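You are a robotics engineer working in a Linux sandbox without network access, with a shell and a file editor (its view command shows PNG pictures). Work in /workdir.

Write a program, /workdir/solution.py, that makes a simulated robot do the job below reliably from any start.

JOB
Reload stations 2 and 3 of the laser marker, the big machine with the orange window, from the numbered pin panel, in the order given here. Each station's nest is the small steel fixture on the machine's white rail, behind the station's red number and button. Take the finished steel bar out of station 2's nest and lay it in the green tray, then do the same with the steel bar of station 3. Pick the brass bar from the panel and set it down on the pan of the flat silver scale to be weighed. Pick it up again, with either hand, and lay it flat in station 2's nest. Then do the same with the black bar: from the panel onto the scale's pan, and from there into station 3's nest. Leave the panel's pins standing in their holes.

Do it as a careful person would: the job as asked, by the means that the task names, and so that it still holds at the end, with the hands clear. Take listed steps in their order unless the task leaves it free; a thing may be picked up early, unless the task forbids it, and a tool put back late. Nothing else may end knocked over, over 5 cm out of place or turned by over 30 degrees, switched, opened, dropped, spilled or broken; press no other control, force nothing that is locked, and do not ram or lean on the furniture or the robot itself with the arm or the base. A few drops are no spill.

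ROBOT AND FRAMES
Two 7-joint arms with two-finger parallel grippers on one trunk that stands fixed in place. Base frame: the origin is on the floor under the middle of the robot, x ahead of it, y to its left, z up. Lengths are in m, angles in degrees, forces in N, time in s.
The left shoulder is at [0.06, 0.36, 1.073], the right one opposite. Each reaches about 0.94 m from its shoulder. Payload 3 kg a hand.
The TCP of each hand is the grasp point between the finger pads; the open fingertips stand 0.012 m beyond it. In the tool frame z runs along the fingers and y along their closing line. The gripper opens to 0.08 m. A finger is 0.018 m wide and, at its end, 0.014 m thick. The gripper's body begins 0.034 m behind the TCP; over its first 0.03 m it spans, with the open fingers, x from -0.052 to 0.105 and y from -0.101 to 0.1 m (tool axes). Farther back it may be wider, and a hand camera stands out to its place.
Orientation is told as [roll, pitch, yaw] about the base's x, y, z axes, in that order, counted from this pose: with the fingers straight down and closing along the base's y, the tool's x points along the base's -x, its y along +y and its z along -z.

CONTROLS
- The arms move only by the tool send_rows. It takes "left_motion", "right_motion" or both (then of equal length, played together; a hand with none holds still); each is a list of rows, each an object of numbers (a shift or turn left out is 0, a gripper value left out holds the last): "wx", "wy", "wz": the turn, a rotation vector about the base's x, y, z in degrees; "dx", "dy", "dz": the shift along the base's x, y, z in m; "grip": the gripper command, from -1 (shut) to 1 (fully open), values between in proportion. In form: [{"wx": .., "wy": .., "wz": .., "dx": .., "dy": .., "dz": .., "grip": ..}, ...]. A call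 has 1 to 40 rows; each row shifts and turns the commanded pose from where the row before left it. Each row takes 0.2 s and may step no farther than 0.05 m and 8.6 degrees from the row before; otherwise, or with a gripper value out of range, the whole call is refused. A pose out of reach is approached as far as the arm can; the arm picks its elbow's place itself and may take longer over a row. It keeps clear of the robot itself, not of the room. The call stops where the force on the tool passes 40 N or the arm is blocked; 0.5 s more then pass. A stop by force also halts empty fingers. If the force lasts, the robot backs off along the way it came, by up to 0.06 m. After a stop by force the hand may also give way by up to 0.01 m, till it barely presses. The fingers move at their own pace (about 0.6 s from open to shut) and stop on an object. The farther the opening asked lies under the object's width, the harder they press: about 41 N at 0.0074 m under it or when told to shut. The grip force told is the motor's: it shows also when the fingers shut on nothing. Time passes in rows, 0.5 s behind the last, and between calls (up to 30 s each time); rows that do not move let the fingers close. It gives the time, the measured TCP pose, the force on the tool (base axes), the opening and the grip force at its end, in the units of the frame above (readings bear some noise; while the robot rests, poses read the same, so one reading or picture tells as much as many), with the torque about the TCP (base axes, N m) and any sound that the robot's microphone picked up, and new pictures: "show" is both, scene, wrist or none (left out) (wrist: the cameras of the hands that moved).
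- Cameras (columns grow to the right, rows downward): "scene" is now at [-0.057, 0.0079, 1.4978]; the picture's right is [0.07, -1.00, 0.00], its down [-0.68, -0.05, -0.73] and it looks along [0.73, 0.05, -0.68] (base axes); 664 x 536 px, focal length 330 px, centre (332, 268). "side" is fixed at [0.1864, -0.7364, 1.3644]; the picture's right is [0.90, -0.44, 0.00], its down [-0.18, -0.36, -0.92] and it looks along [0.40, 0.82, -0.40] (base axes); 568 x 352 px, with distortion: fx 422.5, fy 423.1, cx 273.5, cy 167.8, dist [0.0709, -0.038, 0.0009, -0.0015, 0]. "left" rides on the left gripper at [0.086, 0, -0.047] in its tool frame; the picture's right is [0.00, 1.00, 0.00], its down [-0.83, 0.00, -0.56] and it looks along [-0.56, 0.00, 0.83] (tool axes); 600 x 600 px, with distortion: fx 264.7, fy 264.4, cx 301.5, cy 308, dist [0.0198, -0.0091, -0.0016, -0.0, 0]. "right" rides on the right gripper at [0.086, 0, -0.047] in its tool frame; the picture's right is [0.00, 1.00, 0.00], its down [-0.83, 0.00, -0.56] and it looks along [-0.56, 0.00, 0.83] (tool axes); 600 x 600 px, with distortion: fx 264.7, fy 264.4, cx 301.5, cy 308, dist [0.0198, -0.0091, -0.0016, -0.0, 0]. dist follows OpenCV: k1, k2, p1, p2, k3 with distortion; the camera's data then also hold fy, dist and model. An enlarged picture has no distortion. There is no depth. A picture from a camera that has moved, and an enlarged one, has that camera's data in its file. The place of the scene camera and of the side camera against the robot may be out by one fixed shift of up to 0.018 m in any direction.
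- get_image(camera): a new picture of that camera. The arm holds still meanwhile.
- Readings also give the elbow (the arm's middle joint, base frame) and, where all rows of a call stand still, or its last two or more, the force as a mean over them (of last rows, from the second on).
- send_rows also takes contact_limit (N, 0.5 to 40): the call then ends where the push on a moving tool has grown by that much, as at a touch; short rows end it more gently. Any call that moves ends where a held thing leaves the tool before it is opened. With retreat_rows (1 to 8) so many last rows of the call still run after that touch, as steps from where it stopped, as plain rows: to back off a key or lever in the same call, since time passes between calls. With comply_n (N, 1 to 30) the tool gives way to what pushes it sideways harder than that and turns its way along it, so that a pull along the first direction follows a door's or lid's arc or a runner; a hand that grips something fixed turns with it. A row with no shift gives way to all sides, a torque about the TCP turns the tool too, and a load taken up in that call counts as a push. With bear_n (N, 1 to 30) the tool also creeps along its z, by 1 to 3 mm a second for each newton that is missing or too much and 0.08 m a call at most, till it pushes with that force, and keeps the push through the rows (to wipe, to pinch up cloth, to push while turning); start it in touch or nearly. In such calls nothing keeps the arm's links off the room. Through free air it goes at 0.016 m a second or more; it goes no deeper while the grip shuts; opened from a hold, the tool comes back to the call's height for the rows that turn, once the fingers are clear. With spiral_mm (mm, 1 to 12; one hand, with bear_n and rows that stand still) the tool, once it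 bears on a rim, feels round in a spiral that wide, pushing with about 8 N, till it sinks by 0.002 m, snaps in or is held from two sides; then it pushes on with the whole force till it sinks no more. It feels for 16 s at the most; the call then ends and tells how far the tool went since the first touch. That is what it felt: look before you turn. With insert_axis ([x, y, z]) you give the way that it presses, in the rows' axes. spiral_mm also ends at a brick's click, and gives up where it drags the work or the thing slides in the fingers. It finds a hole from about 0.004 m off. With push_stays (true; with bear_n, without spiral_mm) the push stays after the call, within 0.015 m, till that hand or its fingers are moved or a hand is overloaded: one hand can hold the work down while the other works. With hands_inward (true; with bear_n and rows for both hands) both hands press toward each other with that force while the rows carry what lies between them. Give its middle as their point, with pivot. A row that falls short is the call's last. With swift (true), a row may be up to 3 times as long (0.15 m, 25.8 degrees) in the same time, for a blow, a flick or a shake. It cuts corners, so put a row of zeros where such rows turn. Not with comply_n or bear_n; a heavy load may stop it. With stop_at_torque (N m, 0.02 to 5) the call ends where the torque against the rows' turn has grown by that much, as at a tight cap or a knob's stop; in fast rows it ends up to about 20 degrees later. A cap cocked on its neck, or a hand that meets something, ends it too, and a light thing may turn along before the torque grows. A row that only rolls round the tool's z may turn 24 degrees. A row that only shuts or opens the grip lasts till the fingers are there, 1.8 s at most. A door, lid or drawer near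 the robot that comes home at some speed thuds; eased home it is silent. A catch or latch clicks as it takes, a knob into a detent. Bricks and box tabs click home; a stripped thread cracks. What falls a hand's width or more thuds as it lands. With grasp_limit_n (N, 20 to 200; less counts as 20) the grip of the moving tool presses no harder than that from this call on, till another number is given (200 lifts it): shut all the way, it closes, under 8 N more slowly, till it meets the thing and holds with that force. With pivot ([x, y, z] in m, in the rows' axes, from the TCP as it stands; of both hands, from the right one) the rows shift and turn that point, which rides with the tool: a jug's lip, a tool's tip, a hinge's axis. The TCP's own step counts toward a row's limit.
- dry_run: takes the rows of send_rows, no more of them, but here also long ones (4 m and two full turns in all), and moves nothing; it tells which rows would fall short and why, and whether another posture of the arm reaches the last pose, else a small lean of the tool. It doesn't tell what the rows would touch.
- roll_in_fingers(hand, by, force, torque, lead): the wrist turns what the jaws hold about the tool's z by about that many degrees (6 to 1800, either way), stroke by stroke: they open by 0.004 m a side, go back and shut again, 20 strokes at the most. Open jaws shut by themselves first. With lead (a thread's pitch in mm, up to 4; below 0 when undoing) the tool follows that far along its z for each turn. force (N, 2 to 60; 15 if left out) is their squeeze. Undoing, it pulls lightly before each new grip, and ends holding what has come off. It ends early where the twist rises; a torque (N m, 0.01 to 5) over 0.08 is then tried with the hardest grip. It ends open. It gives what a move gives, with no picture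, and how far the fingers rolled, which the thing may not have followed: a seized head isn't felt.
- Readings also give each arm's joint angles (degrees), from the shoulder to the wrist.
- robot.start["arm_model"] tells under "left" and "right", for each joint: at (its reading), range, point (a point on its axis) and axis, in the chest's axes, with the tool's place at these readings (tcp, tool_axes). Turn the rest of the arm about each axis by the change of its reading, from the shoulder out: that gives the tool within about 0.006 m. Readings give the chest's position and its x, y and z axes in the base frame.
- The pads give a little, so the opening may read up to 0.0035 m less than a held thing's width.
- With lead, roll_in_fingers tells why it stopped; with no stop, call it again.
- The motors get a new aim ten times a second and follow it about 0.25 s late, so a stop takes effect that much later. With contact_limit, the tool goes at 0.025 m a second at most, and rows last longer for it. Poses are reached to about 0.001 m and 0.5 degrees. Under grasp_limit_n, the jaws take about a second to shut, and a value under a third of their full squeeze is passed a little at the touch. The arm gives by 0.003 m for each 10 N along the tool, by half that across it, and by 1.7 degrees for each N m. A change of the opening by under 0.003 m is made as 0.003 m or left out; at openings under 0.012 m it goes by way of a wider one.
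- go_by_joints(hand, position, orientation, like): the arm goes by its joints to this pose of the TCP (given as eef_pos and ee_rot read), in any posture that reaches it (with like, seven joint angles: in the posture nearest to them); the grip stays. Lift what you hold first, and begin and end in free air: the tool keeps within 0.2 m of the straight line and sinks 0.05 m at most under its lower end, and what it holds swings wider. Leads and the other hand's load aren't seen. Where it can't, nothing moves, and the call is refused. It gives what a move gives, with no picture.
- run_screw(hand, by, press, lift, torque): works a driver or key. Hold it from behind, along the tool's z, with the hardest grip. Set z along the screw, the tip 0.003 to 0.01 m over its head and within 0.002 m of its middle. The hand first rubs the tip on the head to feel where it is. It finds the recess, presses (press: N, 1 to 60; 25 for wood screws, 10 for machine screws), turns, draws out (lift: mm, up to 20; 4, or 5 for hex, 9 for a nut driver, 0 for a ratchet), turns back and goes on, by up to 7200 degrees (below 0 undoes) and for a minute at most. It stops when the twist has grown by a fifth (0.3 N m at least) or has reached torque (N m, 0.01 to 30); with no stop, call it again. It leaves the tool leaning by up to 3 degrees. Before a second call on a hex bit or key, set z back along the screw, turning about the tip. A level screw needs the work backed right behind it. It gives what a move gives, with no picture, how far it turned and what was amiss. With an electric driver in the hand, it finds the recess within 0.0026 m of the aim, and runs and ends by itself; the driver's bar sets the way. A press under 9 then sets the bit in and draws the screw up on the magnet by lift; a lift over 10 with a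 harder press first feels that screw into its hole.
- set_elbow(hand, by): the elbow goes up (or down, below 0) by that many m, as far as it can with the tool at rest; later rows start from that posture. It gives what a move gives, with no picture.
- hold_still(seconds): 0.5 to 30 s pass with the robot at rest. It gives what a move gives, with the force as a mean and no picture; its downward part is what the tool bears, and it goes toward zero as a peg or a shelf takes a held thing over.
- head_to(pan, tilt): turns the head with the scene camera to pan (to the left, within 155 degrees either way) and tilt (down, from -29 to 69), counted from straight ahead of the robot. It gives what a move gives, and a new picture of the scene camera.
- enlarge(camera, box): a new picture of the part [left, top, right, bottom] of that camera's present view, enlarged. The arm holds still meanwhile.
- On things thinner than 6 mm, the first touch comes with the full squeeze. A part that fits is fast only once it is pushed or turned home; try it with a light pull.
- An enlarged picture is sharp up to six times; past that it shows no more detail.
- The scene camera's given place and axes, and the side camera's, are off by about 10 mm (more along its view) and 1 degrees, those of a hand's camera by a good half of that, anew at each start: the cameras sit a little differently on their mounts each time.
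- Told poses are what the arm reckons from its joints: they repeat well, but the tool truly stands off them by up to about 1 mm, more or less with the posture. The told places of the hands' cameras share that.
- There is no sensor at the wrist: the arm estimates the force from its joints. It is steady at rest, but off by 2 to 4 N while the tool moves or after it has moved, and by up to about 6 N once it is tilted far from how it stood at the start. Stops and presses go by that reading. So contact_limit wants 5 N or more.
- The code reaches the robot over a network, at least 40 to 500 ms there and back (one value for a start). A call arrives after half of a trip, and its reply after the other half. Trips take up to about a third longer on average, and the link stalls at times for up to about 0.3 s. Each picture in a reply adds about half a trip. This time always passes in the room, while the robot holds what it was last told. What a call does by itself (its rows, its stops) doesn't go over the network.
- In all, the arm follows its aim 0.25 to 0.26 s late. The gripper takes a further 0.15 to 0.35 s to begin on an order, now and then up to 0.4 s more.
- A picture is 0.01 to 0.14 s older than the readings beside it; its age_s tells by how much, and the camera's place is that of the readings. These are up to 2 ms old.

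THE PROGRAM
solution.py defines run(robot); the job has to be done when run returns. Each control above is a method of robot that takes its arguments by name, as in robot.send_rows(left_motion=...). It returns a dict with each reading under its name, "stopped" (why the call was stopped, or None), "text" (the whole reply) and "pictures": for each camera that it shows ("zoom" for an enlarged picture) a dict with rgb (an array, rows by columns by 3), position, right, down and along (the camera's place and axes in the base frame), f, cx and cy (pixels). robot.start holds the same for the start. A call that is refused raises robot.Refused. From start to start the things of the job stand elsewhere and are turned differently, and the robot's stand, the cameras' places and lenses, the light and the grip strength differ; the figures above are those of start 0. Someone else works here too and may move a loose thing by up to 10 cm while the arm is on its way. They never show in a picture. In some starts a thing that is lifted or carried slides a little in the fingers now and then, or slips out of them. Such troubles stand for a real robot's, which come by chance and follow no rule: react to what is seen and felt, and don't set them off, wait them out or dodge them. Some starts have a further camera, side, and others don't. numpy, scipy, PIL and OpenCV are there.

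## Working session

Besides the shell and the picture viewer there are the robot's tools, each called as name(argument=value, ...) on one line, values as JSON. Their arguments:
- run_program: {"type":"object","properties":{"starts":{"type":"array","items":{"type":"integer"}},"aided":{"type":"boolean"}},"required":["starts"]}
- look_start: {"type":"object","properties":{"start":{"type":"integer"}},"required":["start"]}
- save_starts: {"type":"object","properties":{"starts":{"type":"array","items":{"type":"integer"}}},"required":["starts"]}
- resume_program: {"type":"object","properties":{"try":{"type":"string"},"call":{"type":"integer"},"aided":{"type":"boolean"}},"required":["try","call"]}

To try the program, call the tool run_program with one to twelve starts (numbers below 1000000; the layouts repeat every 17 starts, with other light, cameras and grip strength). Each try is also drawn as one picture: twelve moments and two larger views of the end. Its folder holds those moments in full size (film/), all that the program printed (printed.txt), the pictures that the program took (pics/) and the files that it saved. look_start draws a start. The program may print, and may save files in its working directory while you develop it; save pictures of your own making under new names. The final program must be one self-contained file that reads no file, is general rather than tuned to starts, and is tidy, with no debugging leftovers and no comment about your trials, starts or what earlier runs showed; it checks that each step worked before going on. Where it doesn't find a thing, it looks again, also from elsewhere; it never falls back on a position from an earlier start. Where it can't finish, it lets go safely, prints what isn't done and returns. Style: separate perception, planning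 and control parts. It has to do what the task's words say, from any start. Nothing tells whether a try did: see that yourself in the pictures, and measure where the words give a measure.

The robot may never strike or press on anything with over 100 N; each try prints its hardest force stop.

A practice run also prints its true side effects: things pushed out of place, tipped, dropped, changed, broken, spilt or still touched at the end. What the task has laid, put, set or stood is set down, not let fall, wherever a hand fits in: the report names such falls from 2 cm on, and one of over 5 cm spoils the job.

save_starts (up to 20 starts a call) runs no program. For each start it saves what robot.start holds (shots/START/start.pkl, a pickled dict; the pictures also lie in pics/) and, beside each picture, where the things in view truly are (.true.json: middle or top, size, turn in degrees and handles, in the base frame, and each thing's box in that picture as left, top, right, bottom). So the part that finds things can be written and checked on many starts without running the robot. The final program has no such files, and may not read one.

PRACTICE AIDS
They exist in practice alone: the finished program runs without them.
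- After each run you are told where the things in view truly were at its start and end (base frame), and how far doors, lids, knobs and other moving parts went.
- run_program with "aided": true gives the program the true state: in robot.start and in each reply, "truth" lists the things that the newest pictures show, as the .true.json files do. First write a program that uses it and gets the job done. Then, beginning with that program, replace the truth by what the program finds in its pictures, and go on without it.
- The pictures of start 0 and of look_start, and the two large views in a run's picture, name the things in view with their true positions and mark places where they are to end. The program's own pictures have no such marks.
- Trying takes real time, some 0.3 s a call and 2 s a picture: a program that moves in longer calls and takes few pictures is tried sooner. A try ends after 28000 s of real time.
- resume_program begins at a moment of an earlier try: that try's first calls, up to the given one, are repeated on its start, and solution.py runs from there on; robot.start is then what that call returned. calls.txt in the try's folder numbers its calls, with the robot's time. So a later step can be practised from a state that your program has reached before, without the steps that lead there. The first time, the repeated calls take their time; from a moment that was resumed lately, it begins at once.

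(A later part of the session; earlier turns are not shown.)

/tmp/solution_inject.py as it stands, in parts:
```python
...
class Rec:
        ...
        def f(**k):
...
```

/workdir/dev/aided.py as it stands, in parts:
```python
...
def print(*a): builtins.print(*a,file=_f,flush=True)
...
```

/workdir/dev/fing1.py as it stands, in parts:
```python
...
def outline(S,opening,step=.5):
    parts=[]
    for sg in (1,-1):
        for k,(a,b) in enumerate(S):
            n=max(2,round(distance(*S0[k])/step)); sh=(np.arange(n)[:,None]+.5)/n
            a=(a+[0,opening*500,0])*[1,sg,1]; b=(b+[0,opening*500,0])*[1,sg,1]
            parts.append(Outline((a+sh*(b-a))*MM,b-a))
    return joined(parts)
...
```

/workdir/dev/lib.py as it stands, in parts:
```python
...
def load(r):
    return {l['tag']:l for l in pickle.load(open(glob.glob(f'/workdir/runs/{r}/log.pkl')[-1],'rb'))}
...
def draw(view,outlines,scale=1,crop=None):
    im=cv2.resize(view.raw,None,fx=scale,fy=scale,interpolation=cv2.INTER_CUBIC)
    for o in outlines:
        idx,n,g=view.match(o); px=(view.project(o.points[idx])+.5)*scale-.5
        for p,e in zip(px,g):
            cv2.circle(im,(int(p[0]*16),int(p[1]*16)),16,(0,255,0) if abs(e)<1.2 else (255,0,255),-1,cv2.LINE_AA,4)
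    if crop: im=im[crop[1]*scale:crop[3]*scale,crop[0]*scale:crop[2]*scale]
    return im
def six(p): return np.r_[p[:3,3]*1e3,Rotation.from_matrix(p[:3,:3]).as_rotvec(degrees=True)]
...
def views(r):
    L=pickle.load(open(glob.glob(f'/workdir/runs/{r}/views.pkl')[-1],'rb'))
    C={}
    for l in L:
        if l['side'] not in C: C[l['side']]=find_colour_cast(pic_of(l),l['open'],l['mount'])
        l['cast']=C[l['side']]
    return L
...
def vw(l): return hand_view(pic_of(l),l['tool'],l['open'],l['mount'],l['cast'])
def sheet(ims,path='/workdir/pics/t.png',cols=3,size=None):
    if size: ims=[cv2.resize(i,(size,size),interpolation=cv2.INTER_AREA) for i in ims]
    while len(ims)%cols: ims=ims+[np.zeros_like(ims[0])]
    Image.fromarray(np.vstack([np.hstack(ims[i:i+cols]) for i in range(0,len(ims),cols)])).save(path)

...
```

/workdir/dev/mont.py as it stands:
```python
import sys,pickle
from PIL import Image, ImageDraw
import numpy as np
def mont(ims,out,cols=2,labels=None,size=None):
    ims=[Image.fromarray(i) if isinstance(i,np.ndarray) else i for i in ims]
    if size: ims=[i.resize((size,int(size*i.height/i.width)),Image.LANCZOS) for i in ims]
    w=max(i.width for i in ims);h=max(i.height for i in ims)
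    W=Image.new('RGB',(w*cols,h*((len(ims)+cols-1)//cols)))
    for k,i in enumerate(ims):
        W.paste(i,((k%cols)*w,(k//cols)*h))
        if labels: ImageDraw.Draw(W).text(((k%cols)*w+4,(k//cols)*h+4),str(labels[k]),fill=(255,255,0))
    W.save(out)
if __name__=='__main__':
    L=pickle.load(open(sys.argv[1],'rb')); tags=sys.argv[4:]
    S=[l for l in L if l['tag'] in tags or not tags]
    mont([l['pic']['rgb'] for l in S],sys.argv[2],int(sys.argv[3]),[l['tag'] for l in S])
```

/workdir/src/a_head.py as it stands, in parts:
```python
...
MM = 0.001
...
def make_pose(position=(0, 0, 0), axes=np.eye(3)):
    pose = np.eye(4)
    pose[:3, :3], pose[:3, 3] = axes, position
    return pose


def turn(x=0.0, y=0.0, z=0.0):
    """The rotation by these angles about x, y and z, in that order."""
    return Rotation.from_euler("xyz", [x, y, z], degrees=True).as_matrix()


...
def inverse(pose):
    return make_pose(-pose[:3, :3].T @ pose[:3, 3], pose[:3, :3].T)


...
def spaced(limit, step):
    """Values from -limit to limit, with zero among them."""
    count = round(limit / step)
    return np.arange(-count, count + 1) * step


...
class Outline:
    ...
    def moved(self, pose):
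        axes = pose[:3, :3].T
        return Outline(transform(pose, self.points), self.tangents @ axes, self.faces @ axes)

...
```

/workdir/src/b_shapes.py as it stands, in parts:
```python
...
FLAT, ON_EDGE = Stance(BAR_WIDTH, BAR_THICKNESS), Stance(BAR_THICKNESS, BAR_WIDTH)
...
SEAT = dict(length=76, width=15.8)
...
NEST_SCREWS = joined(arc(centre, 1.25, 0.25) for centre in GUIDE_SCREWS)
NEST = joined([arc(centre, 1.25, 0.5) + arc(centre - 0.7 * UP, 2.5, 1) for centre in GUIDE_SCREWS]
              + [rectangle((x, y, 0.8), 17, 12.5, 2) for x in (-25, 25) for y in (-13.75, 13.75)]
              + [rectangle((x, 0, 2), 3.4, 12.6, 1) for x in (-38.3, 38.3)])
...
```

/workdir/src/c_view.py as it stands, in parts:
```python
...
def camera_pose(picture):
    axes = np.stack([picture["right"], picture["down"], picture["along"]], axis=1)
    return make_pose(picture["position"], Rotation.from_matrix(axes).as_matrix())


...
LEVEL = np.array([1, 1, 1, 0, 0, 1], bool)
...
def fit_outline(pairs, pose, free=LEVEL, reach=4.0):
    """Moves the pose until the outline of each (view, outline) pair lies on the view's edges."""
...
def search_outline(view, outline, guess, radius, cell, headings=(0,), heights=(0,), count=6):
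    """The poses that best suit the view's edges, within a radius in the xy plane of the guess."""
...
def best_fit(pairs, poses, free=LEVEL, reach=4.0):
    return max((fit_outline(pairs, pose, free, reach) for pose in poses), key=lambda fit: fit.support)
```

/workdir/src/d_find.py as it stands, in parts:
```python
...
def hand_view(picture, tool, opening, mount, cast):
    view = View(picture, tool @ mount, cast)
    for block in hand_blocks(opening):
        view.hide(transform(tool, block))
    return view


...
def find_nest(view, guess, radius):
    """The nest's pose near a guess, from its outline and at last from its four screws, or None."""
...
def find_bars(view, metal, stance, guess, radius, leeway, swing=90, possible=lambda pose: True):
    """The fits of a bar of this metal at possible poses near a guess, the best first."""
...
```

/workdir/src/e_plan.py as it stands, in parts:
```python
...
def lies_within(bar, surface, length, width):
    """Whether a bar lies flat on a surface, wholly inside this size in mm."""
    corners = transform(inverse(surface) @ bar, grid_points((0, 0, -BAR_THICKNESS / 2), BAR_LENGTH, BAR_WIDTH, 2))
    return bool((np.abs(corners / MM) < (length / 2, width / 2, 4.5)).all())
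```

```bash
cd /workdir; export OMP_NUM_THREADS=1 OPENBLAS_NUM_THREADS=1; cat > dev/t40.py <<'EOF'
from lib import *
L=views('026_start59'); F=pickle.load(open('runs/026_start59/finds.pkl','rb'))
ims=[]
for name,n,a,k,r in F:
    if name=='find_nest' and n in (26,27,54):
        v=vw(L[n]); guess,radius=a
        poses=search_outline(v,NEST,guess,radius,MM,(-3,0,3),spaced(radius,3*MM))
        rough=best_fit([(v,NEST)],poses,LEVEL,5); fit=fit_outline([(v,NEST_SCREWS)],rough.pose,LEVEL,3)
        print(n,round(rough.support,2),round(fit.support,2),fit.seen,len(NEST_SCREWS.points),six(fit.pose))
        ims.append(draw(v,[NEST.moved(rough.pose)]))
sheet(ims,size=520)
# margins over all logged runs
rows=[]
for d in sorted(glob.glob('runs/02[1-6]_*/finds.pkl')):
    F=pickle.load(open(d,'rb'))
    rows+=[(d.split('/')[1],n) for name,n,a,k,r in F if name=='find_nest' and r is None]
    tot=globals().get('tot',0)+sum(f[0]=='find_nest' for f in F)
print(tot,rows)
EOF
python3 dev/t40.py
```

```text
26 0.82 0.99 103 124 [ 681.08 -337.69  920.35    0.      0.     44.85]
27 0.81 0.99 124 124 [ 681.04 -337.84  920.3     0.      0.     44.91]
54 0.78 0.99 107 124 [ 681.01 -337.56  920.43    0.      0.     44.97]
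222 [('026_start59', 26)]
```

View /workdir/pics/t.png

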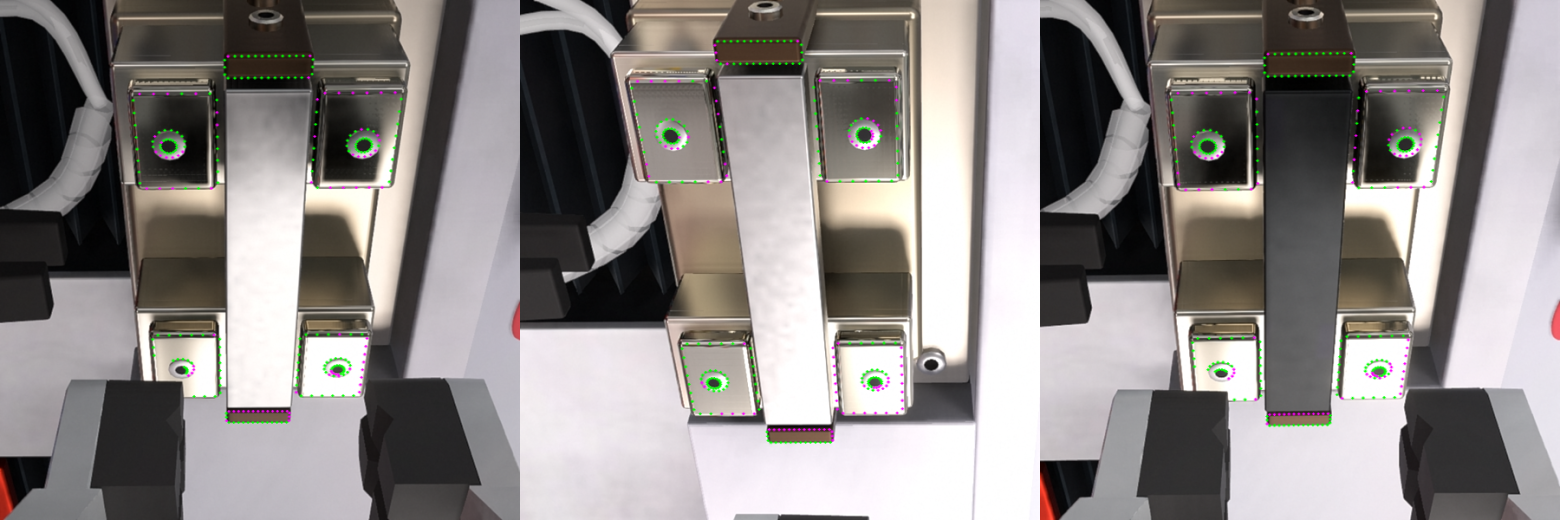

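```bash
cd /workdir; export OMP_NUM_THREADS=1 OPENBLAS_NUM_THREADS=1; cat > dev/t41.py <<'EOF'
from lib import *
import json
L=views('026_start59'); l=L[-1]
j=sorted(glob.glob('runs/026_start59/pics/*_zoom.json'))[-1]; d=json.load(open(j))
told=inverse(l['tool'])@camera_pose(d)
fs=sorted(glob.glob('runs/023_start59/pics/*_zoom.json'))[-12:]
guess=make_pose((.681,-.3376,.9203),turn(z=45)); ims=[]
for j in fs:
    d=json.load(open(j)); d['rgb']=np.array(Image.open(j[:-4]+'png').convert('RGB'))
    tool=camera_pose(d)@inverse(told); v=hand_view(d,tool,.025,l['mount'],l['cast'])
    n=find_nest(v,guess,.003); fits=find_bars(v,'black',FLAT,guess if n is None else n,.002,0,swing=9)
    N=guess if n is None else n
    print(j[-13:-10],six(tool)[:3],None if n is None else six(n)[[0,1,2,5]],[(round(f.support,2),six(inverse(N)@f.pose)[[0,1,5]],lies_within(f.pose,N,**SEAT)) for f in fits[:2]])
    ims.append(draw(v,[FLAT.outline.moved(fits[0].pose)] if fits else []))
sheet([ims[i] for i in (1,2,11)],size=520)
EOF
python3 dev/t41.py
```

```text
262 [ 680.81 -337.23  964.94] None [(np.float64(0.89), array([1.16, 0.87, 0.24]), True), (np.float64(0.74), array([1.16, 0.6 , 1.29]), True)]
265 [ 658.86 -315.75  995.38] [ 681.26 -337.82  921.4    44.96] [(np.float64(0.89), array([0.18, 0.74, 0.27]), True), (np.float64(0.73), array([0.18, 0.88, 1.81]), False)]
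266 [ 659.13 -316.05  995.25] [ 681.24 -337.77  920.93   44.96] [(np.float64(0.91), array([0.19, 0.74, 0.28]), True), (np.float64(0.75), array([ 0.09,  0.8 , -1.86]), False)]
269 [ 680.17 -337.01 1020.61] [ 680.18 -339.12  922.36   44.99] [(np.float64(0.83), array([-0.75,  1.06,  0.95]), False), (np.float64(0.83), array([-0.75,  1.06,  0.94]), False)]
273 [ 680.71 -336.48  955.7 ] None [(np.float64(0.87), array([ 1.27,  0.84, -0.12]), True), (np.float64(0.85), array([ 1.27,  0.51, -0.06]), True)]
277 [ 681.44 -337.51  965.51] [ 681.29 -337.63  921.02   44.93] [(np.float64(0.91), array([ 0.04,  0.76, -0.16]), True), (np.float64(0.73), array([0.02, 0.77, 1.5 ]), False)]
278 [ 681.45 -337.51  965.73] [ 681.22 -337.59  921.08   44.95] [(np.float64(0.93), array([ 0.05,  0.71, -0.18]), True), (np.float64(0.89), array([0.04, 0.85, 0.78]), True)]
288 [ 695.1  -324.65  955.71] [ 681.37 -337.73  920.85   44.97] []
289 [ 695.   -324.64  955.81] None []
298 [ 680.8  -337.83  965.53] None [(np.float64(0.88), array([ 1.06, -0.01,  0.06]), True), (np.float64(0.75), array([ 1.  , -0.19,  1.4 ]), True)]
301 [ 659.05 -316.47  995.35] [ 681.39 -337.65  920.64   44.98] [(np.float64(0.88), array([ 0.09,  0.05, -0.63]), True), (np.float64(0.78), array([ 0.06,  0.26, -1.46]), True)]
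302 [ 659.11 -316.34  995.33] [ 681.32 -337.69  921.01   44.98] [(np.float64(0.88), array([ 0.2 ,  0.1 , -0.53]), True), (np.float64(0.79), array([ 0.09,  0.21, -1.52]), True)]
```

View /workdir/pics/t.png

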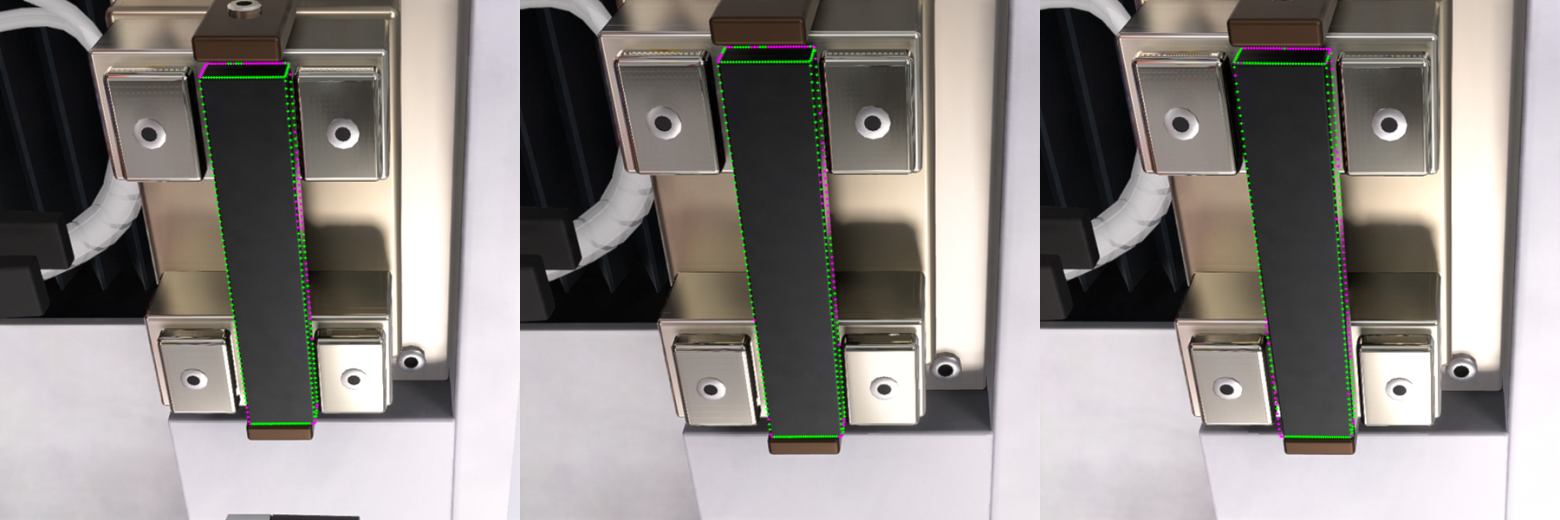

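```bash
cd /workdir; cmp solution.py runs/025_start63/solution.py && cmp solution.py runs/023_start51/solution.py && echo "solution.py is the tested plain build"; tail -12 solution.py
```

```text
solution.py is the tested plain build


def run(robot):
    job = Job(robot)
    steps = job.steps()
    for done, (_, step) in enumerate(steps):
        try:
            step()
        except (Trouble, robot.Refused) as trouble:
            print(f"Stopped: {trouble}. Not done: {'; '.join(name for name, _ in steps[done:])}.")
            break
    job.finish()
```

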